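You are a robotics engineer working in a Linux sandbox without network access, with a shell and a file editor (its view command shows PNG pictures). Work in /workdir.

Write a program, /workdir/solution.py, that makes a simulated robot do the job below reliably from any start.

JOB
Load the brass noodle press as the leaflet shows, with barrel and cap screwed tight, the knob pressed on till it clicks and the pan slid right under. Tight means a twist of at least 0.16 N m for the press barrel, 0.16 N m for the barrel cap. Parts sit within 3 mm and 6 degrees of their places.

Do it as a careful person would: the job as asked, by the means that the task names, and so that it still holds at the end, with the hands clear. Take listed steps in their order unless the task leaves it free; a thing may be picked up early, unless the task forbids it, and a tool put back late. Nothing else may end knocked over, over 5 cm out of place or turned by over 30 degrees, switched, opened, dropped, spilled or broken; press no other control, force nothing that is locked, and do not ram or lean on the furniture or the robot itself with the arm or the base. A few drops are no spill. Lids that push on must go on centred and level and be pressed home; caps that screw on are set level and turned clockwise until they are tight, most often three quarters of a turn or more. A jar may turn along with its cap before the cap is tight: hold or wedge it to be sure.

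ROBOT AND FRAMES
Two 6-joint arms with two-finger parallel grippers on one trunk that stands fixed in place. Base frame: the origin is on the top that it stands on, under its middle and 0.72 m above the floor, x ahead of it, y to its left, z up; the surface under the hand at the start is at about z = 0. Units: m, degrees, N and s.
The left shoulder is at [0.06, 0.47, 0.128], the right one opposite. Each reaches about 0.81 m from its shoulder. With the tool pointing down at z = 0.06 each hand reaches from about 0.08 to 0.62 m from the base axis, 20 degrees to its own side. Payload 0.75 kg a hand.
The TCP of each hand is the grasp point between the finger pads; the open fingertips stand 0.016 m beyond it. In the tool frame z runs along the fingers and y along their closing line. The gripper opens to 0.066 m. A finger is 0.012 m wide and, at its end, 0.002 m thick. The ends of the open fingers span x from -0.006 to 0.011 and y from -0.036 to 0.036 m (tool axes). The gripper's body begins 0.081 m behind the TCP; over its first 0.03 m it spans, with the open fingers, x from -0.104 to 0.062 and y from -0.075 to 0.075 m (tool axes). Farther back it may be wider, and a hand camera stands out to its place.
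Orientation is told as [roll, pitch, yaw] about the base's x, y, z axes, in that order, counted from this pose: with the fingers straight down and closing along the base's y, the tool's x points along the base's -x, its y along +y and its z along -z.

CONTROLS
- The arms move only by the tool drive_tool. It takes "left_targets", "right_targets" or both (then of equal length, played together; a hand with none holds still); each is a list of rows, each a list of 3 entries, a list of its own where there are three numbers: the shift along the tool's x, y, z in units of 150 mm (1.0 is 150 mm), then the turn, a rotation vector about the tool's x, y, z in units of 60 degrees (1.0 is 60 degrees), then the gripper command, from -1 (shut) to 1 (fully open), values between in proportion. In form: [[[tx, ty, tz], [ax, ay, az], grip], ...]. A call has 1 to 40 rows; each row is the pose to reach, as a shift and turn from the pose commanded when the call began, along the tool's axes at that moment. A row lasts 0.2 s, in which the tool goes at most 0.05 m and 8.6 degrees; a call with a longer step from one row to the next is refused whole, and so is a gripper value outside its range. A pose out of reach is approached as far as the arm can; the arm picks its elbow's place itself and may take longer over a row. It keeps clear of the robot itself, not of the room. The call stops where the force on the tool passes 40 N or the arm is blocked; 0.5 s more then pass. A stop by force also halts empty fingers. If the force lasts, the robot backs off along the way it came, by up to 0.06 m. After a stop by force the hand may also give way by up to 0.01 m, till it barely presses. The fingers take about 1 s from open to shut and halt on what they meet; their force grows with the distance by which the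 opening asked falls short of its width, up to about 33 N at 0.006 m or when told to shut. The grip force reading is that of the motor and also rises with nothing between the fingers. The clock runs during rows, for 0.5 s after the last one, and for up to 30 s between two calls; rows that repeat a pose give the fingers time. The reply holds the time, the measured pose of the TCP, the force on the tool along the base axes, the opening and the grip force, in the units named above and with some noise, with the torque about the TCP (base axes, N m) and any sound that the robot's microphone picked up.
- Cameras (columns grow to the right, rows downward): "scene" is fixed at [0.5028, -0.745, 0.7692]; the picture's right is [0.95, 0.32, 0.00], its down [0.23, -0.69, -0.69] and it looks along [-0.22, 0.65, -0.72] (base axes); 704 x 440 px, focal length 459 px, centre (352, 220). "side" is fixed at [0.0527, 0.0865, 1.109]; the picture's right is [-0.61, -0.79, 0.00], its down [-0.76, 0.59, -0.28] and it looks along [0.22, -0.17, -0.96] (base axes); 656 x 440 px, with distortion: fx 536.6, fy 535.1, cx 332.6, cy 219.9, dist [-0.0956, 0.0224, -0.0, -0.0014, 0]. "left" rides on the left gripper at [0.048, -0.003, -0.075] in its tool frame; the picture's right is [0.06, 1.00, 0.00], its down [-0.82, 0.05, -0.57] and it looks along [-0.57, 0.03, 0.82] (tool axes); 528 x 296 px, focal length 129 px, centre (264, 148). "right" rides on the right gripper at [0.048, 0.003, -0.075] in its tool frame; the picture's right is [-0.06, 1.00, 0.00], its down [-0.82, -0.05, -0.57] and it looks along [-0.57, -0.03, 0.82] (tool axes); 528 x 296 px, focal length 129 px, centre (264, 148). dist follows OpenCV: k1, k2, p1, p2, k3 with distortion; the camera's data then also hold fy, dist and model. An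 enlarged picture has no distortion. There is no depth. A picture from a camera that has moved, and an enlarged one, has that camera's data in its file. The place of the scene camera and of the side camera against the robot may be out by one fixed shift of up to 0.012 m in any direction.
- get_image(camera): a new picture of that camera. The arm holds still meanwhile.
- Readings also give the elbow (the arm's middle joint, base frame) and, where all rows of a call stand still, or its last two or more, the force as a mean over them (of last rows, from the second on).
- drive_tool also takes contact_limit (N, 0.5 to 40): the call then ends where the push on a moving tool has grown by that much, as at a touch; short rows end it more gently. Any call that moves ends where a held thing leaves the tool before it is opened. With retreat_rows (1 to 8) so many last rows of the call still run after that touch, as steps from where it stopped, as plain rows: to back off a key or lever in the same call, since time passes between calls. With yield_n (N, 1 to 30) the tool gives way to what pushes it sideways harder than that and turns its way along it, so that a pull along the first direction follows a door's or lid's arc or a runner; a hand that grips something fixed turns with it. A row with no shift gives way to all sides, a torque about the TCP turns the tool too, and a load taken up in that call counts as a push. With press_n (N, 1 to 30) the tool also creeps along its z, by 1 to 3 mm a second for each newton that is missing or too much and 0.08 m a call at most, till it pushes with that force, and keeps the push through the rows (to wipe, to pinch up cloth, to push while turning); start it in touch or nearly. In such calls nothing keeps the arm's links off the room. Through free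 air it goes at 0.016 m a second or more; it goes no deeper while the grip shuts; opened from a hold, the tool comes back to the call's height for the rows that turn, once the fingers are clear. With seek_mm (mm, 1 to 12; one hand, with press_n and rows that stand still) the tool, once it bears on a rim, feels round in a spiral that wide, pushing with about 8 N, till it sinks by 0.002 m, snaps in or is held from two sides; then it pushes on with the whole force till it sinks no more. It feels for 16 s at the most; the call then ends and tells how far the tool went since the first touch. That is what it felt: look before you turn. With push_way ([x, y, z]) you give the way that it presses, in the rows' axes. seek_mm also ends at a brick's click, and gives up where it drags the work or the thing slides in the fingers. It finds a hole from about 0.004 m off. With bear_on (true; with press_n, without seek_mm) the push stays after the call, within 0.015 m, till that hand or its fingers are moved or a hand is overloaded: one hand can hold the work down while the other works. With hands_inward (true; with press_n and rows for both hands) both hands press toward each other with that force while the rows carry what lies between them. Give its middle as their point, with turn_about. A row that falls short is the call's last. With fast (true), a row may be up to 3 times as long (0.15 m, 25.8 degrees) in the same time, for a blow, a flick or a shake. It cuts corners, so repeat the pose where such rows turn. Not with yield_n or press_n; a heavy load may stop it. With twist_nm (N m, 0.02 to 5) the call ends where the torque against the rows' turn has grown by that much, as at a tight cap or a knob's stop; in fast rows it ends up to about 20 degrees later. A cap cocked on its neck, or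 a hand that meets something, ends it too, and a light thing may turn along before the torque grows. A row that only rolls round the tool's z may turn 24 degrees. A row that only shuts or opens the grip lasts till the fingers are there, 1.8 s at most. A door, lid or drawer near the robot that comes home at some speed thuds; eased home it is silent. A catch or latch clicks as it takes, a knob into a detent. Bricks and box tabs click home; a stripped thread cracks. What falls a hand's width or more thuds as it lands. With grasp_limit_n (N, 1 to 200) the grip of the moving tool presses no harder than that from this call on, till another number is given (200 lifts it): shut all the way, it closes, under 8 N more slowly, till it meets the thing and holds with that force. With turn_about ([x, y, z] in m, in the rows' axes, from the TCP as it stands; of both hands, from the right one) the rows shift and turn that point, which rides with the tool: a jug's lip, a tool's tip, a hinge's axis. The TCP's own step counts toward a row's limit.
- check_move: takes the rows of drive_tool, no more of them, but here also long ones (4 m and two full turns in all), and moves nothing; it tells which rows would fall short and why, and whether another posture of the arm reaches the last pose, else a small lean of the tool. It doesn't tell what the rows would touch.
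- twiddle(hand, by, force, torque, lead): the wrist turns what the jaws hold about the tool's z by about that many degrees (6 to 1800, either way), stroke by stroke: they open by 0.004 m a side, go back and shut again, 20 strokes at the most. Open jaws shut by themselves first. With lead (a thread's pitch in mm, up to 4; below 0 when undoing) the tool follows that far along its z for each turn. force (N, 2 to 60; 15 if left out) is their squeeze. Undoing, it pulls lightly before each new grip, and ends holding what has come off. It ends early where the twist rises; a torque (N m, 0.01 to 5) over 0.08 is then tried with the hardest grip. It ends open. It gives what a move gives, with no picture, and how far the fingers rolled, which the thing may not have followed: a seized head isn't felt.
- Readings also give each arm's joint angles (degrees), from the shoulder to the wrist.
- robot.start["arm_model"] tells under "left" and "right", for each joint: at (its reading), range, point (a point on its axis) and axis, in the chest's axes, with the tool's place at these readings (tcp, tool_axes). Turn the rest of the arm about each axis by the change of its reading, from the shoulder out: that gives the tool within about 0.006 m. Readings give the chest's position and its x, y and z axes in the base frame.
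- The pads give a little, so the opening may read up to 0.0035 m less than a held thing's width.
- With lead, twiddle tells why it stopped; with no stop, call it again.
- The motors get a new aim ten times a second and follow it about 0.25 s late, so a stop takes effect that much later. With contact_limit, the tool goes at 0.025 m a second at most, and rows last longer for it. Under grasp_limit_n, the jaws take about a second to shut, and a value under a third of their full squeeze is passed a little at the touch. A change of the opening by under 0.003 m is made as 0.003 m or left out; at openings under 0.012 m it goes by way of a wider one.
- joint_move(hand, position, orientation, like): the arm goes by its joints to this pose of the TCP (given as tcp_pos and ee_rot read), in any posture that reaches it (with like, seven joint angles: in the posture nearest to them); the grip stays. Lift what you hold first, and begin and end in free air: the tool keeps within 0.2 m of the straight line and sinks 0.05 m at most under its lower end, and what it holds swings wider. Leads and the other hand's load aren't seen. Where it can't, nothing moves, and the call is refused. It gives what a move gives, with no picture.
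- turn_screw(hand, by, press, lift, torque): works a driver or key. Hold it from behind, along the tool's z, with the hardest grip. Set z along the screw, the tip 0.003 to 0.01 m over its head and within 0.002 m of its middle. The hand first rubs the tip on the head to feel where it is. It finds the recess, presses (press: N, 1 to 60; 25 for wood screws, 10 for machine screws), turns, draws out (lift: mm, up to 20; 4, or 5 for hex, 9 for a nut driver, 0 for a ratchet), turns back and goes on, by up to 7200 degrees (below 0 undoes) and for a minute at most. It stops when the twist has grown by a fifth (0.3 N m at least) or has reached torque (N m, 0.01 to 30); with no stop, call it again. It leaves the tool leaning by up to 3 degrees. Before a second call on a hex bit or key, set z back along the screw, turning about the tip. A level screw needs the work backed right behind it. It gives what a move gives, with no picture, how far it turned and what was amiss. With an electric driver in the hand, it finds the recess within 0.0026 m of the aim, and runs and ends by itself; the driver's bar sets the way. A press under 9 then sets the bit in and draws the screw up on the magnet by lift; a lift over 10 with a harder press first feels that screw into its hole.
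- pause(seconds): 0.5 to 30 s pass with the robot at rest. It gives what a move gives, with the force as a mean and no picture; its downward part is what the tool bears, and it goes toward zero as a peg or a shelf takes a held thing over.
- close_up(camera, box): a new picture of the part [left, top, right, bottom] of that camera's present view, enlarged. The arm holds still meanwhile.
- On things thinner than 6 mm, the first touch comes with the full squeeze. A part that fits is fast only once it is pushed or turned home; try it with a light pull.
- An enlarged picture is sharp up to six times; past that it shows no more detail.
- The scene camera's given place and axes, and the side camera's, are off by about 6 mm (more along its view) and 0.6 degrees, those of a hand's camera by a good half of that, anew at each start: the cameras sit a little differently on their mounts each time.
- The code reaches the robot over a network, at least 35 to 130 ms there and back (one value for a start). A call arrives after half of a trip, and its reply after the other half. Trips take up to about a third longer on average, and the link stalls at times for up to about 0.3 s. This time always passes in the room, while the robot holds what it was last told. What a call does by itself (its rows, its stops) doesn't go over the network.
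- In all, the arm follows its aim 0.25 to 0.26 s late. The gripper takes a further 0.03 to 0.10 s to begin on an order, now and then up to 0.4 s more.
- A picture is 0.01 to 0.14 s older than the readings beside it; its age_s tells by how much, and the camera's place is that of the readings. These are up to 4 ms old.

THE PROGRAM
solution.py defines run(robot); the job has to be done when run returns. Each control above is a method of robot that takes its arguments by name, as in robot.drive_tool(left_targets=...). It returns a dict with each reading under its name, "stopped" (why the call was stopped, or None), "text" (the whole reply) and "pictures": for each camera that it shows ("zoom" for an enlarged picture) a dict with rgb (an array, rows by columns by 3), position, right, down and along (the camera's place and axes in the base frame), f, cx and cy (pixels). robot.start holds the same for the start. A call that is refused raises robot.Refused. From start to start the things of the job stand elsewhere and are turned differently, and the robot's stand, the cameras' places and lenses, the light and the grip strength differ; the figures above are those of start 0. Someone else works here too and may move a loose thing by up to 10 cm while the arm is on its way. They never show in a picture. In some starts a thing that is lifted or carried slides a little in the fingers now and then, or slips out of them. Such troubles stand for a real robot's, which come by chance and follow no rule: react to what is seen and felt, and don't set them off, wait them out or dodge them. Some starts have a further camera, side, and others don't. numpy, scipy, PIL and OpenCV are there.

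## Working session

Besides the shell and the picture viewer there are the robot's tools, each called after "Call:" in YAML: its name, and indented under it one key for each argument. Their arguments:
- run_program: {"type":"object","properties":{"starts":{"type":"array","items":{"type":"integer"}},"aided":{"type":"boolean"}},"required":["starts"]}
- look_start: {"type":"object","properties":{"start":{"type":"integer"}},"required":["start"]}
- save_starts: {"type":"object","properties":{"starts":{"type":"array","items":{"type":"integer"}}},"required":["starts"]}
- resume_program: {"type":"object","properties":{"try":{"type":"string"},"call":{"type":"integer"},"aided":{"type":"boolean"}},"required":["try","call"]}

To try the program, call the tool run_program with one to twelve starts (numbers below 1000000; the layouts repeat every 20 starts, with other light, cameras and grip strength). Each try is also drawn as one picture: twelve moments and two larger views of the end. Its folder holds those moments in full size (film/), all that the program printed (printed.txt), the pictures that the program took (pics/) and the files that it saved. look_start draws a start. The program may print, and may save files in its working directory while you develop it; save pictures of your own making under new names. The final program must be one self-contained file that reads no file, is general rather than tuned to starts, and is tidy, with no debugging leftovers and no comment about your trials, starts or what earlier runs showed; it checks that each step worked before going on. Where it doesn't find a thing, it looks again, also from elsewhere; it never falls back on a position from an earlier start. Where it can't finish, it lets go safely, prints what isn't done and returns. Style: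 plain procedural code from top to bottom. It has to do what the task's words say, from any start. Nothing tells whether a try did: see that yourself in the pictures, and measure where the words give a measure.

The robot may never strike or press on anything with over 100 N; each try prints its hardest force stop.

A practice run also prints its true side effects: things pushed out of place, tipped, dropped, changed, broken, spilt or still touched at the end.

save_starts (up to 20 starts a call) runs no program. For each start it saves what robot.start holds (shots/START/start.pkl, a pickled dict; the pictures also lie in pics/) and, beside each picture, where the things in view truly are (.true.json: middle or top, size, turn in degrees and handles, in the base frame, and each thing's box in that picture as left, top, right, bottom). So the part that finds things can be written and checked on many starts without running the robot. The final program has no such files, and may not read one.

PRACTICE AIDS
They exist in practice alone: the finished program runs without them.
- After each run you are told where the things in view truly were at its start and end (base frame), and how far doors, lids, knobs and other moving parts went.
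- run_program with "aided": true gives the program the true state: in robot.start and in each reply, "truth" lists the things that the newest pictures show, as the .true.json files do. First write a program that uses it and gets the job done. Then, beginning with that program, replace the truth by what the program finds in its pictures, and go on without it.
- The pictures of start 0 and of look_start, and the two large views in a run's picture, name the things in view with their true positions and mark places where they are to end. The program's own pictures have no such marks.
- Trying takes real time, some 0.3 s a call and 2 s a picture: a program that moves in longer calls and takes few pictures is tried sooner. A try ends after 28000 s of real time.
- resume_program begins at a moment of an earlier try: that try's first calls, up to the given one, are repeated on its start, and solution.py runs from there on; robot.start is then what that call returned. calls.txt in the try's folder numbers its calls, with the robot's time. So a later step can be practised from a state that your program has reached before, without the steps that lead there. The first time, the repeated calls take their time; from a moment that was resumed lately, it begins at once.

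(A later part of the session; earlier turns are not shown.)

```bash
cd /workdir && ls && ls dev src && cat build.sh && wc -l src/* && diff -r src dev/src_055
```

```text
__pycache__
build.sh
dev
pics
runs
shots
solution.py
src
src_bak1
src_bak2
start0
dev:
V.pkl
__pycache__
a.png
an1.py
an10.py
an11.py
an2.py
an3.py
an4.py
an5.py
an6.py
an7.py
an8.py
an9.py
b.png
cases.pkl
cases2.pkl
data.py
data2.py
dbg.py
drop.py
e1.py
e2.py
e3.py
e4.py
e5.py
e6.py
ed.py
exp1.py
exp10.py
exp11.py
exp12.py
exp13.py
exp14.py
exp15.py
exp16.py
exp2.py
exp3.py
exp4.py
exp5.py
exp6.py
exp7.py
exp8.py
exp9.py
f0.txt
f1.txt
hooks.py
k0.txt
k1.txt
k2.txt
kin.py
kin0.py
layouts.pkl
lg.sh
load.py
m1.py
m2.py
m3.py
mont.py
noside.py
o0.png
o1.png
o2.png
o3.png
o4.png
pics.py
r.py
replay.py
scene0.png
scene12.png
scene18.png
scene6.png
solution_055.py
src_050
src_053
src_055
sum.sh
survey0.py
t1.py
t10.py
t11.py
t12.out
t12.py
t13.py
t14.py
t15.py
t2.py
t20.py
t21.py
t22.py
t3.py
t4.py
t5.py
t6.py
t7.log
t7.out
t7.py
t8.py
t9.py
views.py
vis0.py
whole.py
x1.py

src:
1_geom.py
2_shapes.py
3_vision.py
4_arm.py
5_room.py
6_look.py
7_find.py
8_handle.py
9_job.py
#!/bin/bash
# usage: build.sh            final program
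#        build.sh dev/x.py   with development hooks
cd /workdir
if [ $# -eq 0 ]; then cat src/*.py > solution.py; else cat src/*.py dev/hooks.py "$@" > solution.py; fi
python3 -m py_compile solution.py && python3 -m pyflakes solution.py 2>/dev/null | head
   100 src/1_geom.py
   132 src/2_shapes.py
   296 src/3_vision.py
   252 src/4_arm.py
   162 src/5_room.py
   206 src/6_look.py
   227 src/7_find.py
   269 src/8_handle.py
   440 src/9_job.py
  2084 total
diff -r src/7_find.py dev/src_055/7_find.py
112,113c112
<     votes = [min(table.max(), share) for table, _, share in matches]
<     return sum(votes) / (sum(share for _, _, share in matches) + 0.8)
---
>     return sum(table.max() for table, _, _ in matches) / (sum(share for _, _, share in matches) + 0.8)
162c161
<     return 0.5 * (max(vote, 0) + found["score"] * ramp(found["count"], 10, 80)) - 0.04 * unusual
---
>     return 0.5 * (max(vote, 0) + found["score"]) - 0.04 * unusual
```

```bash
cd /workdir && cat src/9_job.py
```

```text
# ---------------------------------------------------------------- fitting parts together

# Heights of a part's foot over the table: where it must be centred, where it comes to rest, where it ends.
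HEIGHTS = {"die cup": (0.097, 0.09, 0.09), "dough": (0.107, 0.0932, 0.0932), "barrel": (0.099, 0.096, 0.09),
           "piston": (0.17, 0.138, 0.138), "cap": (0.17, 0.1668, 0.1608), "knob": (0.226, 0.2156, 0.2134)}
ROD_TIP, CAP_HOLE, CAP_TOP, PITCH = 0.088, 0.0115, 0.0164, 0.002


def press_so_far(world):
    """The stand and the parts fitted to it, as one body in the stand's frame."""
    things, into = world["things"], inv(world["things"]["stand"])
    return join(SHAPES["stand"], *[moved(SHAPES[name], into @ things[name]) for name in world["fitted"]])


def views_of_work(world, arm, points, alone=False):
    """Views of points at the press, each camera set right by the press's outline. The hand's own comes first."""
    stand, press, other = world["things"]["stand"], press_so_far(world), other_arm(world, arm)
    others, views = bodies(world, ["stand", *world["fitted"]]), [look(world, arm, points)]
    if not alone:
        views += [] if is_parked(other) else [look(world, other, points)]
        views += [look_fixed(world, camera, points) for camera in world["cameras"]]
    for view in views:
        found = fit([view], press, stand, [0.002] * 3 + [0.006] * 3, 0.003, others, shift(*np.mean(points, 0)))
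        view["sure"] = found["score"] > 0.35 and found["count"] > 15
        view["error"] = stand @ inv(found["pose"]) if view["sure"] else np.eye(4)
        view["pose"] = view["error"] @ view["pose"]
        view["covers"] = [(body, view["error"] @ pose) for body, pose in view["covers"]]
    return views[:1] + [view for view in views[1:] if view["sure"]]


def hand_error(world, arm, name):
    """Where the hand truly is against where its joints tell, as seen on a part at the press."""
    return views_of_work(world, arm, corners(name, world["things"][name], 0.04), alone=True)[0]["error"]


def aim(world, arm, pose):
    """Looks at the held part and the press together; returns the tool pose that would give the part a pose."""
    name, held = arm["held"]
    points = np.concatenate([corners(name, true_tool(arm) @ held, 0.01), corners(name, pose, 0.025)])
    own, *rest = views_of_work(world, arm, points)
    error = own["error"]
    fit_load(world, arm, [own, *rest] if own["sure"] else [own], error @ true_tool(arm))
    if rest and not own["sure"]:
        told = true_tool(arm) @ arm["held"][1]
        found = fit(rest, load_shape(arm), told, [0.004, 0.004, 0.002] + [0.01] * 3, 0.005, bodies(world, [name]))
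        error = found["pose"] @ inv(told) if found["score"] > 0.35 else error
    return inv(error) @ tool_for(arm, pose, error @ true_tool(arm))


def lowered(world, arm, height):
    """The world as it will be once the arm has brought the held part's foot down to a height."""
    tool = raised(true_tool(arm), height - (true_tool(arm) @ arm["held"][1])[Z, 3])
    return dict(world, arms={**world["arms"], arm["hand"]: dict(arm, read=joints_for(arm, tool) - arm["offsets"])})


def watch(world, arm):
    """Gives the other hand's camera a side view of the place for the held part, where it can have one."""
    watcher, (gate, rest, _) = other_arm(world, arm), HEIGHTS[arm["held"][0]]
    try:
        place = viewpoint(lowered(world, arm, rest), watcher, on_axis(world, gate)[:3, 3], 0.26, tilt=49 * DEG)
        travel(world, watcher, place)
    except Setback:
        park(world, watcher)


def enter(world, arm, gate, depth, short):
    """Centres the held part over a gate and lowers it by depth beyond; it may stay short of that by so much.

    The last tries aim a little off, in the direction that the hand's camera judges worst.
    """
    name, ahead = arm["held"][0], unit(np.cross(true_tool(arm)[:3, Y], [0, 0, 1]))
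    for nudge in (0, 0, 0.0012, -0.0012):
        place = shift(*nudge * ahead) @ gate
        goal = aim(world, arm, place)
        go_straight(arm, raised(goal, 0.012), 0.008)
        creep(arm, raised(goal, 0.006), arm["held"][1][:3, 3], step=0.003)
        goal = aim(world, arm, place)
        creep(arm, raised(goal, -depth), arm["held"][1][:3, 3], depth)
        goal = aim(world, arm, place)
        reached = inv(goal @ arm["held"][1]) @ true_tool(arm) @ arm["held"][1]
        if reached[Z, 3] < short - depth and lean_of(reached) < 8 * DEG:
            return
        go_straight(arm, raised(goal, 0.02), 0.008)
    raise Setback(f"the {name} does not go into its place")


def on_axis(world, height):
    return raised(world["things"]["stand"], height)


def rod_tip(world):
    return shift(*apply(world["things"]["piston"], [0, 0, ROD_TIP]))


def nearest_arm(world):
    return min(world["arms"].values(), key=lambda arm: norm(arm["shoulder"] - world["things"]["stand"][:3, 3]))


def inspect(world, arm, name, guesses):
    """Measures where a part at the press is, favouring the first guess, and tells whether it shows."""
    views = views_of_work(world, arm, corners(name, guesses[0], 0.025))
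    spread = [0.003, 0.003, 0.0005, 0.003, 0.003, 0.03] if name == "pan" else [0.003, 0.003, 0.004, 0.06, 0.06, 0.03]
    fits = [fit(views, SHAPES[name], pose, spread, 0.004, bodies(world, [name])) for pose in guesses]
    found = max(fits, key=lambda entry: entry["score"] + 0.08 * (entry is fits[0]))
    if found["score"] > 0.35:
        world["things"][name] = right_way_round(views, name, found["pose"])
    return found["score"] > 0.35


def place_at_press(world, name):
    """A part's foot in the stand's frame."""
    return (inv(world["things"]["stand"]) @ world["things"][name])[:3, 3]


def is_seated(world, name, highest):
    """Tells whether a part stands on the press's axis, at most so high."""
    place = place_at_press(world, name)
    return (norm(place[:2]) < 0.0035 and HEIGHTS[name][2] - 0.004 < place[Z] < highest
            and lean_of(world["things"][name]) < 6 * DEG)


def check_seat(world, arm, name, height, play):
    shows = inspect(world, arm, name, [on_axis(world, height), world["things"][name]])
    if not shows or not is_seated(world, name, height + play):
        raise Setback(f"the {name} does not seem to sit in its place")


def put_in(world, name):
    """Brings a part to the press, lowers it into its place and lets go."""
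    gate, rest, _ = HEIGHTS[name]
    if is_seated(world, name, rest + 0.004):
        return
    top = {"barrel": HEIGHTS["piston"][1], "cap": HEIGHTS["knob"][0]}.get(name, gate)
    arm = fetch(world, name, [on_axis(world, rest), on_axis(world, top + 0.022)])
    watch(world, arm)
    if name == "barrel":
        enter(world, arm, on_axis(world, top - 0.008), 0.008, 0.005)
    if name == "cap":
        enter(world, arm, raised(rod_tip(world), -CAP_HOLE), 0.012, 0.006)
    if name in ("dough", "piston"):
        enter(world, arm, on_axis(world, gate), gate - rest - 0.002, 0.003)
    else:
        enter(world, arm, on_axis(world, gate), gate - rest + 0.002, 0.006 if name == "die cup" else 0.004)
    let_go(world, arm)
    check_seat(world, arm, name, rest, 0.004)


def screw(world, name):
    """Turns a part that rests on its thread clockwise, stroke by stroke, until it is tight."""
    _, rest, end = HEIGHTS[name]
    axis, arm = world["things"]["stand"][:3, 3], nearest_arm(world)
    bearing = np.arctan2(*(axis - arm["shoulder"])[[Y, X]])
    top, grip = 2 * middle_of(name)[Z], {"barrel": 0.054, "cap": 0.007}[name]
    park(world, other_arm(world, arm))
    arm["asked"] = OPEN
    travel(world, arm, hand_pose(*axis[:2], rest + top + 0.03, bearing, 15 * DEG))
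    back = inv(hand_error(world, arm, name))
    go_straight(arm, back @ hand_pose(*axis[:2], rest + grip + 0.01, bearing), 0.01)
    twist, firm, turned = 0.0, 0.0, 0.0
    for stroke in range(7):
        roll(arm, -160 * DEG - arm["command"][5])
        height = max(rest - 0.0017 * stroke, end) + grip
        goal = back @ hand_pose(*axis[:2], height, heading_of(true_tool(arm) @ DOWN))
        go_straight(arm, raised(goal, 0.007), 0.01)
        creep(arm, goal, np.zeros(3), step=0.003)
        set_grip(arm, 0)
        while arm["command"][5] < 150 * DEG and twist < 0.45 and firm < 40 * DEG:
            step = 15 * DEG if twist < 0.18 else 3 * DEG
            twist, turned = roll(arm, step), turned + step
            firm = firm + step if twist > 0.27 else 0.0
        set_grip(arm, OPEN)
        if twist >= 0.45 or firm >= 40 * DEG:
            break
    roll(arm, -arm["command"][5])
    go_straight(arm, back @ hand_pose(*axis[:2], rest + top + 0.04, bearing, 15 * DEG), 0.01)
    if twist < 0.27:
        raise Setback(f"the {name} does not get tight")
    if turned < 0.85 * (rest - end) / PITCH * 2 * np.pi:
        check_seat(world, arm, name, end, 0.0025)
    world["things"][name] = on_axis(world, end)


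def hold_rod(world, arm):
    """Grips the piston's rod with the fingers lying on the cap, so that a push on the rod spares the dough."""
    cap, later = world["things"]["cap"], lowered(world, other_arm(world, arm), HEIGHTS["knob"][2])
    choices = hand_pose(0, 0, CAP_TOP + 0.009, SPINS, np.array([[-75], [-67.5], [75]]) * DEG) @ shift(*-PAD)
    later["things"] = {name: pose for name, pose in world["things"].items() if name != "piston"}
    tool = cap @ best_grip(later, arm, "cap", [cap, raised(cap, 0.005)], choices)
    arm["asked"] = open_width("piston")
    travel(world, arm, raised(tool @ shift(0, 0, -0.07), 0.005))
    for distance in (0.03, 0):
        back = inv(hand_error(world, arm, "cap"))
        close_in(arm, raised(back @ tool @ shift(0, 0, -distance), 0.003))
    go_straight(arm, raised(back @ tool, -0.009), 0.005, free=False)
    set_grip(arm, 0)
    if abs(arm["opening"] + 0.001 - GRIPS["piston"][1]) > 0.003:
        raise Setback("the fingers missed the rod")


def sight_rod(world, arm):
    """Measures how the rod leans in the cap's hole."""
    upright, hole = world["things"]["piston"], raised(world["things"]["cap"], CAP_TOP)
    views = views_of_work(world, arm, corners("piston", upright, 0.02))
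    spread = [0.0005, 0.0005, 0.001, 0.02, 0.02, 0.01]
    found = fit(views, SHAPES["piston"], upright, spread, 0.003, bodies(world, ["piston"]), hole)
    if found["score"] > 0.35:
        world["things"]["piston"] = found["pose"]


def leave_rod(arm):
    relax(arm)
    set_grip(arm, open_width("piston"))
    go_straight(arm, raised(true_tool(arm), 0.005), 0.005, free=False)
    go_straight(arm, true_tool(arm) @ shift(0, 0, -0.06), 0.012)


def press_knob(world, name):
    """Sets the knob on the rod and presses it until it clicks, while the other hand holds the rod."""
    gate, rest, end = HEIGHTS[name]
    world["things"]["piston"] = on_axis(world, HEIGHTS["piston"][2])
    arm = fetch(world, name, [on_axis(world, end), on_axis(world, gate + 0.022)])
    holder = other_arm(world, arm)
    hold_rod(world, holder)
    sight_rod(world, holder)
    enter(world, arm, rod_tip(world), gate - rest, 0.004)
    joints, begin = true_joints(arm), true_tool(arm)
    for force in range(14, 64, 4):
        reply = push(arm, joints, np.array([0, 0, -force]))
        if any(sound in str(reply.get("heard")) for sound in ("snap", "click")):
            break
        if force == 62 or reply["stopped"] or (begin - true_tool(arm))[Z, 3] > 0.012:
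            raise Setback("the knob did not click")
    relax(arm)
    release(world, arm)
    world["things"][name] = raised(rod_tip(world), end - gate)
    world["fitted"].add(name)
    go_straight(arm, raised(true_tool(arm), 0.035), 0.01)
    leave_rod(holder)
    park(world, holder)


# The pan's x in the stand's frame: where it may first be let go, where again, and at the back stop.
PAN_STOPS = [-0.0597, -0.0277, -0.0037]


def pan_track(world, first=-np.inf, last=PAN_STOPS[-1]):
    """Poses of the pan from in front of the stand up to the back stop, or a stretch of them.

    The track swerves where the robot's pole is in the way.
    """
    stand, rim = world["things"]["stand"], skin("pan", 0.004)
    rim = rim[rim[:, Z] > 0.036] * [1, 1, 0.5]
    track, side, yaw = [], 0, 0
    for x in np.arange(PAN_STOPS[-1], max(first - 0.006, -0.15), -0.008):
        sides, yaws = np.mgrid[side - 10:side + 11, yaw - 6:yaw + 7].reshape(2, -1)
        poses = stand @ shift(x, sides * MM, 0.014) @ turn(Z, yaws * DEG)
        legs = distance_to(apply(poses, rim), "stand", stand).min(1)
        pole = distance_to(apply(poses, rim), "pole foot", np.eye(4)).min(1)
        cost = np.maximum(1 - legs / 0.003, 0) ** 2 + np.maximum(1 - pole / 0.012, 0) ** 2
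        k = np.argmin(cost + 0.002 * abs(sides) + 0.004 * abs(yaws))
        track, side, yaw = [poses[k]] * int(x < last + 0.001) + track, sides[k], yaws[k]
        if distance_to(apply(raised(poses[k], 0.045), rim), "stand", stand).min() > 0.009:
            break
    return track


def guide(world, arm, track):
    """Leads the held pan through poses as far as it will go.

    Returns the true joint angles at the beginning and at each pose that it has reached.
    """
    error, trail = aim(world, arm, track[0]) @ arm["held"][1] @ inv(track[0]), [true_joints(arm)]
    for pose in track:
        for _ in range(5):
            make_up(arm, error @ pose @ inv(arm["held"][1]))
            off = (inv(error @ pose) @ true_tool(arm) @ arm["held"][1])[:3, 3]
            if (off[X] > -0.002 and abs(off[Y]) < 0.002) or norm(arm["force"]) > 18:
                break
        if off[X] < -0.004 or norm(arm["force"]) > 18:
            relax(arm)
            break
        trail.append(true_joints(arm))
    return trail


def enter_pan(world):
    """Carries the pan to the stand and brings its front half in between the legs. Returns the arm."""
    *track, last = pan_track(world, last=PAN_STOPS[0])
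    track = [raised(pose, 0.01) for pose in [*track, last]] + [raised(last, 0.002)]
    arm = fetch(world, "pan", [*track[::-1], raised(track[0], 0.025)])
    close_in(arm, raised(aim(world, arm, track[0]), 0.008))
    for side in (0, -0.004, 0.004):
        trial = [pose @ shift(0, side * ramp(k, len(track) - 2, 3), 0) for k, pose in enumerate(track)]
        close_in(arm, aim(world, arm, trial[0]))
        trail = guide(world, arm, trial)
        if len(trail) >= len(trial):
            return arm
        follow(arm, trail[::-1], 0.01, free=False)
    raise Setback("the pan jams between the legs")


def take_handle(world, track):
    """Grips the handle of the pan that lies in the stand, in a way that suits the track ahead. Returns the arm."""
    choices = np.array([shift(-along, 0, 0.004) @ grips("pan") for along in (0, 0.01, 0.02)])
    way = [*track[::-1], raised(track[0], 0.05)]
    arm = min(world["arms"].values(), key=lambda arm: effort(world, arm, "pan", way, choices).min())
    park(world, other_arm(world, arm))
    reach_round(world, arm, "pan", best_grip(world, arm, "pan", way, choices))
    grasp(world, arm, "pan")
    return arm


def pan_is_in(world, pose):
    """Tells whether a pan at this pose is in between the legs."""
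    x, y, z = (inv(world["things"]["stand"]) @ pose)[:3, 3]
    return PAN_STOPS[0] - 0.015 < x < 0.02 and abs(y) < 0.015 and 0.008 < z < 0.03


def on_plate(world, pose):
    """The pose of a pan that has come down on the stand's plate."""
    return raised(levelled(pose), 0.014 - pose[Z, 3])


def slide_pan(world, name):
    """Slides the pan under the press, right up to the back stop."""
    seat = world["things"]["stand"] @ shift(PAN_STOPS[-1], 0, 0.014)
    arm, x = None, place_at_press(world, name)[X]
    if not pan_is_in(world, world["things"][name]):
        arm, x = enter_pan(world), PAN_STOPS[0]
    for stop in [stop for stop in PAN_STOPS[1:-1] if stop > x + 0.005] + PAN_STOPS[-1:]:
        track, x = pan_track(world, min(x, stop), stop), stop
        if arm is not None and not np.isfinite(effort(world, arm, name, track, holds(arm)).min()):
            let_go(world, arm)
        if arm is None or arm["held"] is None:
            arm = take_handle(world, track)
        guide(world, arm, track)
    snug = seat @ shift(0.001, 0, 0)
    go_straight(arm, raised(aim(world, arm, snug), 0.008), 0.008, free=False)
    creep(arm, raised(aim(world, arm, snug), -0.002), arm["held"][1][:3, 3], 0.002)
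    let_go(world, arm)
    shows = inspect(world, arm, name, [on_plate(world, world["things"][name]), seat])
    x, y, _ = place_at_press(world, name)
    if not shows or np.hypot(min(x - PAN_STOPS[-1], 0), y) > 0.0022:
        raise Setback("the pan does not seem to be right under the press")


# ---------------------------------------------------------------- the job

def back_off(world, arm):
    """Brings a hand into free air. It lets go of a pan that is between the legs."""
    if arm["held"] and arm["held"][0] == "pan" and pan_is_in(world, true_tool(arm) @ arm["held"][1]):
        release(world, arm)
    if arm["held"]:
        lift(world, arm)
    else:
        set_grip(arm, max(arm["asked"], arm["opening"] + 0.025))
        go_straight(arm, raised(true_tool(arm), 0.01) @ shift(0, 0, -0.045), 0.01, free=False)
    reset_command(arm)


def clear_hands(world):
    """After a setback, frees the hands, puts down what they hold and parks them."""
    for arm in world["arms"].values():
        if has_lost(arm):
            name, pose = arm["held"]
            world["things"][name], arm["held"] = true_tool(arm) @ pose, None
    busy = [arm for arm in world["arms"].values() if arm["held"] or not is_parked(arm)]
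    for arm in busy:
        relax(arm)
    for arm in sorted(busy, key=lambda arm: arm["held"] is None):
        back_off(world, arm)
    for arm in sorted(busy, key=lambda arm: arm["held"] is not None):
        if arm["held"]:
            put_aside(world, arm)
        park(world, arm)


def find_again(world, name):
    """Finds out where a part is now: at the press if it was there last, else anywhere."""
    last, guesses = world["things"].get(name), []
    if last is not None and name == "pan" and pan_is_in(world, last):
        guesses = [on_plate(world, last)]
    if last is not None and name != "pan" and norm(place_at_press(world, name)[:2]) < 0.015:
        gate, rest, end = HEIGHTS[name]
        guesses = [on_axis(world, height) for height in (rest, end, gate)]
    arm = nearest_arm(world)
    for heading in (0, 45, -45) if guesses else ():
        travel(world, arm, viewpoint(world, arm, apply(guesses[0], middle_of(name)), 0.19, heading * DEG, 42 * DEG))
        if inspect(world, arm, name, guesses):
            return
    park(world, arm)
    survey(world, [name], fallen=True)
    if name not in world["things"]:
        raise Setback(f"the {name} is nowhere to be seen")


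STEPS = [("die cup", [put_in]), ("dough", [put_in]), ("barrel", [put_in, screw]), ("piston", [put_in]),
         ("cap", [put_in, screw]), ("knob", [press_knob]), ("pan", [slide_pan])]


def fit_part(world, name, actions):
    """Does one step of the leaflet, trying again after setbacks. From the second on, it shuns the grip that failed."""
    world["shunned"] = []
    for attempt in range(8):
        try:
            if attempt > 0:
                clear_hands(world)
            if name not in world["fitted"]:
                if attempt > 0 or name not in world["things"]:
                    find_again(world, name)
                for action in actions:
                    action(world, name)
            world["fitted"].add(name)
            return
        except (Setback, world["robot"].Refused) as trouble:
            print(f"Setback: {trouble}.")
            if attempt > 0:
                world["shunned"] += world["last_grip"]
    raise Setback(f"the {name} could not be fitted")


def run(robot):
    world = new_world(robot)
    try:
        get_bearings(world)
        survey(world, ["leaflet", "colander", "barrel", "cap", "die cup", "knob", "saucer", "dough", "pan", "piston"])
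        for name, actions in STEPS:
            fit_part(world, name, actions)
        park_both(world)
        print("The press is loaded.")
        return
    except (Setback, robot.Refused) as trouble:
        print(f"Stopping: {trouble}. Not fitted:", ", ".join(name for name in PARTS if name not in world["fitted"]))
    for _ in range(3):
        try:
            return clear_hands(world)
        except (Setback, robot.Refused) as trouble:
            print(f"The hands are not clear: {trouble}.")
```

```bash
cd /workdir && cat src/1_geom.py src/3_vision.py
```

```text
"""Loads the brass noodle press in the leaflet's order: die cup, dough, barrel,
piston, cap, knob, pan.

Everything is found by fitting the outlines of small 3D models to the pictures.
The stand is fixed to the table, so its outline also tells where each hand
truly is. Poses are 4 x 4 matrices in the base frame; lengths are in metres
(model shapes in millimetres) and angles in radians.
"""
from functools import lru_cache

import cv2
import numpy as np
from scipy.optimize import least_squares
from scipy.spatial.transform import Rotation

MM = 0.001
DEG = np.pi / 180
X, Y, Z = range(3)
SPINS = np.arange(0, 360, 15) * DEG


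# ---------------------------------------------------------------- poses

def norm(v):
    return np.linalg.norm(v, axis=-1)


def unit(v):
    return v / np.maximum(norm(v), 1e-12)[..., None]


def ramp(value, zero, one):
    return np.clip((value - zero) / (one - zero), 0, 1)


def shift(x, y, z):
    x, y, z = np.broadcast_arrays(x, y, z)
    pose = np.tile(np.eye(4), x.shape + (1, 1))
    pose[..., :3, 3] = np.stack([x, y, z], -1)
    return pose


def turn(axis, angle):
    i, j = (axis + 1) % 3, (axis + 2) % 3
    pose = np.tile(np.eye(4), np.shape(angle) + (1, 1))
    pose[..., i, i] = pose[..., j, j] = np.cos(angle)
    pose[..., j, i] = np.sin(angle)
    pose[..., i, j] = -np.sin(angle)
    return pose


def from_vector(vector):
    """The pose made of a shift and a rotation vector."""
    pose = shift(*vector[:3])
    pose[:3, :3] = Rotation.from_rotvec(vector[3:]).as_matrix()
    return pose


def to_vector(pose):
    return np.r_[pose[:3, 3], Rotation.from_matrix(pose[:3, :3]).as_rotvec()]


def inv(pose):
    return np.linalg.inv(pose)


def apply(pose, points):
    points = np.asarray(points, float)
    if pose.ndim == 2:
        return points @ pose[:3, :3].T + pose[:3, 3]
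    return points @ np.swapaxes(pose[..., :3, :3], -1, -2) + pose[..., None, :3, 3]


def lean_of(pose):
    """The angle between a pose's z axis and the vertical."""
    return np.arccos(np.clip(pose[..., 2, 2], -1, 1))


def heading_of(pose):
    return np.arctan2(pose[..., 1, 0], pose[..., 0, 0])


def levelled(pose):
    """The pose stood upright by the shortest turn about its origin."""
    axis = np.cross(pose[:3, Z], [0, 0, 1.0])
    out = from_vector(np.r_[0, 0, 0, unit(axis) * lean_of(pose)]) @ pose
    out[:3, 3] = pose[:3, 3]
    return out


def raised(pose, height):
    return shift(0, 0, height) @ pose


DOWN = turn(Y, np.pi)


def hand_pose(x, y, z, heading=0.0, tilt=0.0):
    """Fingers down, then swung by tilt toward the heading."""
    return shift(x, y, z) @ turn(Z, heading) @ turn(Y, -tilt) @ DOWN


# ---------------------------------------------------------------- pictures

def told_pose(picture):
    """The camera's pose as the picture tells it: x right, y down, z along."""
    pose = shift(*picture["position"])
    left, _, right = np.linalg.svd(np.c_[picture["right"], picture["down"], picture["along"]])
    pose[:3, :3] = left @ right
    return pose


def view_of(picture, pose, cast_of_camera, covers=()):
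    """A picture made ready for fitting. Covers are (body, pose) pairs in front of the scene."""
    rgb = cv2.GaussianBlur(picture["rgb"].astype(np.float32), (0, 0), 0.7) * cast_of_camera
    return dict(pose=pose, f=picture["f"], centre=np.array([picture["cx"], picture["cy"]]),
                size=np.array(rgb.shape[1::-1]), rgb=rgb, covers=list(covers), maps={})


def pixels(view, points):
    """Pixels of points given in the camera's frame."""
    return view["centre"] + view["f"] * points[..., :2] / np.maximum(points[..., 2:], 1e-3)


def project(view, points):
    return pixels(view, apply(inv(view["pose"]), points))


def rays(view, spots):
    return np.concatenate([(spots - view["centre"]) / view["f"], np.ones(spots.shape[:-1] + (1,))], -1)


def at_height(view, spot, height):
    """Where the ray through a pixel comes down to the given height."""
    eye, way = view["pose"][:3, 3], view["pose"][:3, :3] @ rays(view, np.asarray(spot, float))
    return eye + way * (height - eye[Z]) / min(way[Z], -1e-3)


def sample(image, spots):
    spots = (spots - 0.5).astype(np.float32)
    return cv2.remap(image, spots[..., 0], spots[..., 1], cv2.INTER_LINEAR, borderMode=cv2.BORDER_REPLICATE)


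def colour_cast(picture):
    """Gains that give the table top its usual beige in this camera."""
    view = view_of(picture, told_pose(picture), np.float32(1))
    grid = np.stack(np.meshgrid(np.linspace(0.05, 0.4, 36), np.linspace(-0.4, 0.4, 81), [0.0]), -1)
    spots = project(view, grid.reshape(-1, 3))
    colours = sample(view["rgb"], spots[np.all((spots > 0) & (spots < view["size"]), 1)][None])[0]
    colours = colours[colours[:, 1] >= np.percentile(colours[:, 1], 60)]
    ratios = np.median(colours / colours[:, 1:2], 0)
    return np.clip(np.array([1.055, 1, 0.825]) / ratios, 0.85, 1.18).astype(np.float32)


def paint_map(view, paint):
    """For each pixel, from 0 to 1, how much it looks like the given paint."""
    if not view["maps"]:
        logs = np.log(view["rgb"] + 20)
        red, yellow, light = logs[..., 0] - logs[..., 1], logs[..., 1] - logs[..., 2], logs[..., 1]
        table = (ramp(abs(red - 0.05), 0.12, 0.06) * ramp(abs(yellow - 0.2), 0.25, 0.12)
                 * ramp(light, 4.2, 4.7)).astype(np.float32) + 1e-4

        def around(image):
            small = [cv2.GaussianBlur(cv2.resize(layer, None, fx=0.125, fy=0.125, interpolation=cv2.INTER_AREA),
                                      (0, 0), 5) for layer in (image * table, table)]
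            return cv2.resize(small[0] / small[1], tuple(map(int, view["size"])))

        warmth = cv2.GaussianBlur(red + yellow, (0, 0), 0.8)
        paler, lighter = around(warmth) - warmth, light - around(light)
        maps = {
            WOOD: ramp(red, 0.15, 0.26) * ramp(red, 0.85, 0.72) * ramp(yellow - 2.8 * red, 0.15, -0.1),
            BRASS: ramp(yellow + 0.5 * np.clip(lighter, -0.5, 0.2), 0.3, 0.6) * ramp(red, 0.09, 0.17)
            * ramp(yellow - 2.4 * red, -0.1, 0.2),
            GREEN: ramp(red, -0.12, -0.28) * ramp(yellow, 0.2, 0.4),
            RED: ramp(red - 0.3 * yellow, 0.1, 0.6),
            WHITE: ramp(paler + 0.15 * np.clip(lighter, -0.3, 0.2), 0.02, 0.08) * ramp(lighter, -0.6, -0.25),
            STEEL: np.maximum(ramp(paler, 0.02, 0.08), ramp(lighter, -0.15, -0.6)),
            BLACK: ramp(lighter, -0.55, -0.95) * ramp(abs(red - 0.04), 0.22, 0.14),
        }
        maps[SHADED] = 1 - maps[WHITE]
        view["maps"] = {key: value.astype(np.float32) for key, value in maps.items()}
    return view["maps"][paint]


# ---------------------------------------------------------------- outlines

def cast(body, ways):
    """Depth and face (or -1) that rays from the origin meet first."""
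    height = np.sum(body["normals"] * body["faces"][:, 0], 1)
    front = np.flatnonzero(height < 0)
    walls = np.cross(body["faces"][front], np.roll(body["faces"][front], -1, 1)).astype(np.float32)
    inside = np.ones((len(ways), len(front)), bool)
    for k in range(4):
        inside &= ways.astype(np.float32) @ walls[:, k].T <= 1e-12
    ray, face = np.nonzero(inside)
    face = front[face]
    depths = height[face] / np.minimum(np.sum(ways[ray] * body["normals"][face], 1), -1e-9)
    order = np.argsort(-depths)
    depth, met = np.full(len(ways), np.inf), np.full(len(ways), -1)
    depth[ray[order]], met[ray[order]] = depths[order], face[order]
    return depth, met


def outline(view, body, pose, others=()):
    """Points along the body's visible edges, with their outward normals in the picture."""
    into = inv(view["pose"])
    seen = moved(body, into @ pose)
    facing = np.sum(seen["normals"] * seen["faces"][:, 0], 1) < 0
    first, second = facing[seen["sides"]].T
    use = ((first != second) | (first & second & seen["sharp"])) & (seen["edges"][..., Z].min(1) > 0.012)
    edges, faces = seen["edges"][use], np.where(first, *seen["sides"].T)[use]
    ends = pixels(view, edges)
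    lengths = np.minimum(norm(ends[:, 1] - ends[:, 0]), 900)
    step = np.clip(lengths.sum() / 400, 2, 6)
    along = np.arange(step / 2, lengths.sum() - 1e-6, step)
    k = np.searchsorted(np.cumsum(lengths), along)
    points = edges[k, 1] - (edges[k, 1] - edges[k, 0]) * ((np.cumsum(lengths)[k] - along) / lengths[k])[:, None]
    spots = pixels(view, points)
    normals = unit(ends[k, 1] - ends[k, 0]) @ np.array([[0, 1], [-1, 0]])
    inward = pixels(view, points + 1e-4 * unit(seen["faces"][faces[k]].mean(1) - points)) - spots
    normals *= np.where(np.sum(inward * normals, 1) > 0, -1, 1)[:, None]
    within = np.all((spots > 3) & (spots < view["size"] - 3), 1)
    points, spots, normals = points[within], spots[within], normals[within]
    scene = join(seen, *[moved(other, into @ place) for other, place in [*others, *view["covers"]]])
    depth, met = cast(scene, rays(view, np.concatenate([spots + side * normals for side in (0.05, -1.5, 2.5)])))
    depth, met = depth.reshape(3, -1), met.reshape(3, -1)
    paint = np.where(met < 0, -1, scene["paint"][met])
    clear = ((depth[0] > points[:, Z] - 0.0007) & (depth[2] > points[:, Z] - 0.004)
             & (met[1] >= 0) & (met[1] < len(facing)))
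    return dict(points=apply(inv(into @ pose), points[clear]), spots=spots[clear], normals=normals[clear],
                inner=paint[1][clear], border=(paint[1] != paint[2])[clear])


def find_edges(view, line, reach):
    """For each outline point, the offset (pixels) and strength of the likeliest edge near it."""
    step = 0.5 if reach < 12 else 1.0
    side = int(3 / step)
    offsets = step * np.arange(-int(reach / step) - side - 1, int(reach / step) + side + 2)
    spots = line["spots"][:, None] + line["normals"][:, None] * offsets[:, None]
    across = line["normals"][:, None] @ np.array([[0, 1], [-1, 0]])
    colour = sum(sample(view["rgb"], spots + k * across) for k in (-1.3, 0, 1.3)) / 3
    slope = norm(np.gradient(colour, step, axis=1)) / np.sqrt(colour.mean(2) + 20)
    likeness = np.zeros(slope.shape)
    for paint in np.unique(line["inner"]):
        likeness[line["inner"] == paint] = sample(paint_map(view, paint), spots[line["inner"] == paint])
    total = np.cumsum(likeness, 1)
    i = np.arange(side + 1, len(offsets) - side - 1)
    drop = (total[:, i - 1] - total[:, i - 1 - side] - total[:, i + side] + total[:, i]) / side
    faint = np.isin(line["inner"], (WHITE, SHADED, STEEL))[:, None]
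    worth = np.where(line["border"][:, None], np.clip(1.5 * drop, 0.3 * faint, 1), 0.4 if reach < 5 else 0)
    strength = worth * np.minimum(np.sqrt(slope[:, i]), 2) * ramp(slope[:, i], 0.1, 0.4)
    strength *= (slope[:, i] >= slope[:, i - 1]) & (slope[:, i] > slope[:, i + 1])
    best = np.argmax(strength * np.exp(-0.5 * (offsets[i] / reach) ** 2), 1)
    row, k = np.arange(len(best)), i[best]
    before, peak, after = slope[row, k - 1], slope[row, k], slope[row, k + 1]
    between = np.clip(0.5 * (before - after) / np.minimum(before - 2 * peak + after, -1e-6), -1, 1)
    return offsets[k] + step * between, np.minimum(strength[row, best], 1)


def fit(views, body, pose, spread, reach, others=(), pivot=None):
    """Moves a body from the given pose until its outline lies on the pictures' edges.

    Spread is how far the pose may be off (three shifts and three turns, in the frame
    of the pivot) and reach how far from its edges the outline may begin. The result's
    score is the share of the outline that found an edge.
    """
    middle = apply(pose, body["faces"].mean((0, 1)))
    pivot = shift(*middle) if pivot is None else pivot
    frame, axes = shift(*pivot[:3, 3]), np.kron(np.eye(2), pivot[:3, :3])
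    prior, change = axes @ np.diag(np.asarray(spread, float) ** -2) @ axes.T, np.zeros(6)
    scales = [view["f"] / norm(middle - view["pose"][:3, 3]) for view in views]
    stages = int(max(np.log(reach * max(scales) / 2.5), 0) / np.log(1.5)) + 3
    place, known, agree = pose, prior, np.zeros(0)
    for stage in range(stages):
        marks = []
        for view, scale in zip(views, scales):
            line = outline(view, body, place, others)
            if len(line["spots"]) >= 8:
                width = float(np.clip(reach * scale / 1.5 ** max(stage - 1, 0), 2.5, 60))
                marks.append((view, line, width, *find_edges(view, line, width)))
        if not marks:
            return dict(pose=pose, score=0.0, count=0, known=prior)
        for _ in range(3):
            known, pull, agree = prior.copy(), -prior @ change, []
            for view, line, width, offset, strength in marks:
                points = apply(place, line["points"])
                near = apply(inv(view["pose"]), points)
                miss = offset + np.sum((line["spots"] - pixels(view, near)) * line["normals"], 1)
                way = np.c_[line["normals"], -np.sum(line["normals"] * near[:, :2], 1) / near[:, Z]]
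                way = way * view["f"] / near[:, 2:] @ view["pose"][:3, :3].T
                slopes = np.c_[way, np.cross(points - frame[:3, 3] - change[:3], way)]
                weight = strength / (1 + (miss / (0.3 * width)) ** 2) / (0.6 * width) ** 2
                known += slopes.T @ (slopes * weight[:, None])
                pull += slopes.T @ (weight * miss)
                agree.append((ramp(abs(miss), 2.0, 0.8) * ramp(strength, 0.05, 0.3))[line["border"]])
            change += np.linalg.solve(known, pull)
            place = frame @ from_vector(change) @ inv(frame) @ pose
    agree = np.concatenate(agree)
    return dict(pose=place, score=agree.sum() / (len(agree) + 5), count=len(agree), known=known)


def holes_seen(view, name, pose):
    """The share of the rims of a cup's holes that lie on edges of the view, at the best spin of the cup."""
    radius, faces, circles = HOLES[name]
    into = inv(view["pose"]) @ pose
    height = faces[int(inv(into)[Z, 3] > faces[0] * MM)]
    holes = np.concatenate([turn(Z, np.arange(count) * 2 * np.pi / count) @ shift(ring * MM, 0, height * MM)
                            for ring, count in circles])
    rims = (holes[:, None] @ turn(Z, SPINS) @ shift(radius * MM, 0, 0)).reshape(-1, 4, 4)
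    rims = into @ turn(Z, np.arange(0, 180, 4) * DEG)[:, None] @ rims
    points = rims[..., :3, 3]
    depth = cast(moved(SHAPES[name], into), (points / points[..., 2:]).reshape(-1, 3))[0].reshape(points.shape[:2])
    light = np.log(view["rgb"] + 20)
    across, along = [norm(sample(light, pixels(view, points + step)) - sample(light, pixels(view, points - step)))
                     for step in (0.0006 * rims[..., :3, X], 0.0006 * rims[..., :3, Y])]
    return np.mean((depth > points[..., Z] - 0.001) * (across - along) / (across + along + 0.1), 1).max()


def right_way_round(views, name, pose):
    """A part's pose, turned end for end if the views clearly show its holes at the other end."""
    if name not in HOLES:
        return pose
    own, other = [max(holes_seen(view, name, end) for view in views) for end in (pose, end_for_end(name, pose))]
    return end_for_end(name, pose) if other > own + 0.13 else pose


def silhouette(view, body, pose, paint=None):
    """A mask of the pixels that the body, or its faces of one paint, would cover."""
    mask = np.zeros(view["size"][::-1], np.uint8)
    faces = apply(inv(view["pose"]) @ pose, body["faces"].reshape(-1, 3)).reshape(-1, 4, 3)
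    use = (faces[..., Z].min(1) > 0.005) & (paint is None or body["paint"] == paint)
    for corners in np.clip(pixels(view, faces[use]) - 0.5, -4000, 4000):
        cv2.fillConvexPoly(mask, np.round(corners * 8).astype(np.int32), 1, shift=3)
    return mask


def open_part(view, others):
    """A mask of the pixels that neither the covers nor the other bodies take up."""
    taken = np.zeros(view["size"][::-1], np.uint8)
    for body, pose in [*view["covers"], *others]:
        taken |= silhouette(view, body, pose)
    return 1 - cv2.dilate(taken, np.ones((3, 3), np.uint8))


def paint_match(view, body, pose, reach, usable):
    """Compares the body's silhouette with the picture's paints, for each shift within reach.

    Returns the matches (1 at best), the pixel to which each takes the body's
    middle, and the share of the silhouette that is in plain view.
    """
    centre, size = apply(pose, body["faces"].mean((0, 1))), size_of(body)
    depth = max(apply(inv(view["pose"]), centre)[Z], 0.02)
    spot, zoom = project(view, centre), min(44 * depth / (size * view["f"]), 2)
    margin = int(np.clip(reach * view["f"] * zoom / depth, 1, 50))
    patch = dict(view, f=view["f"] * zoom, centre=(view["centre"] - spot) * zoom + 50, size=np.array([100, 100]))
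    grid = np.stack(np.meshgrid(*[np.arange(-margin, 100 + margin) - 49.5] * 2), -1) / zoom + spot
    seen = sample(usable, grid) * np.all((grid > 0) & (grid < view["size"]), -1)
    if not seen.any():
        return np.zeros((1, 1)), spot[None, None], 0.0
    paints = np.setdiff1d(body["paint"], SHADED)
    shapes = [silhouette(patch, body, pose, paint) for paint in paints]
    maps = [sample(paint_map(view, paint), grid) for paint in paints]
    whole = silhouette(patch, body, pose)
    halo = cv2.dilate(whole, np.ones((7, 7), np.uint8)) - whole
    pairs = [*zip(maps, shapes), (1 - np.max(maps, 0), halo)]
    matches = sum(cv2.matchTemplate(np.float32(seen * (2 * image - 1)), np.float32(shape), cv2.TM_CCORR)
                  for image, shape in pairs) / (sum(shape.sum() for _, shape in pairs) + 1)
    share = np.sum(seen[margin:-margin, margin:-margin] * whole) / (whole.sum() + 1)
    return matches, grid[50:-49, 50:-49] - 0.5 / zoom, share


def slide(view, body, pose, reach, usable):
    """Shifts a body over the table to its best match with the picture's paints."""
    for step in (reach, reach / 3):
        matches, spots, _ = paint_match(view, body, pose, step, usable)
        best, centre = np.unravel_index(np.argmax(matches), matches.shape), apply(pose, body["faces"].mean((0, 1)))
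        if matches[best] > 0:
            pose = shift(*(at_height(view, spots[best], centre[Z]) - centre)) @ pose
    return pose, float(matches[best])


def within_reach(places):
    return (places[..., X] > -0.06) & (places[..., X] < 0.75) & (abs(places[..., Y]) < 0.65)


def patches(view, paint, usable, height):
    """Place and width of each patch of a paint, were it at the given height."""
    mask = cv2.morphologyEx(np.uint8(paint_map(view, paint) * usable > 0.5), cv2.MORPH_OPEN, np.ones((3, 3), np.uint8))
    _, _, stats, centres = cv2.connectedComponentsWithStats(mask)
    found = []
    for area, centre in zip(stats[1:, cv2.CC_STAT_AREA], centres[1:] + 0.5):
        place = at_height(view, centre, height)
        if within_reach(place):
            depth = apply(inv(view["pose"]), place)[Z]
            found.append((place, np.sqrt(area / norm(rays(view, centre))) * depth / view["f"]))
    return found
```

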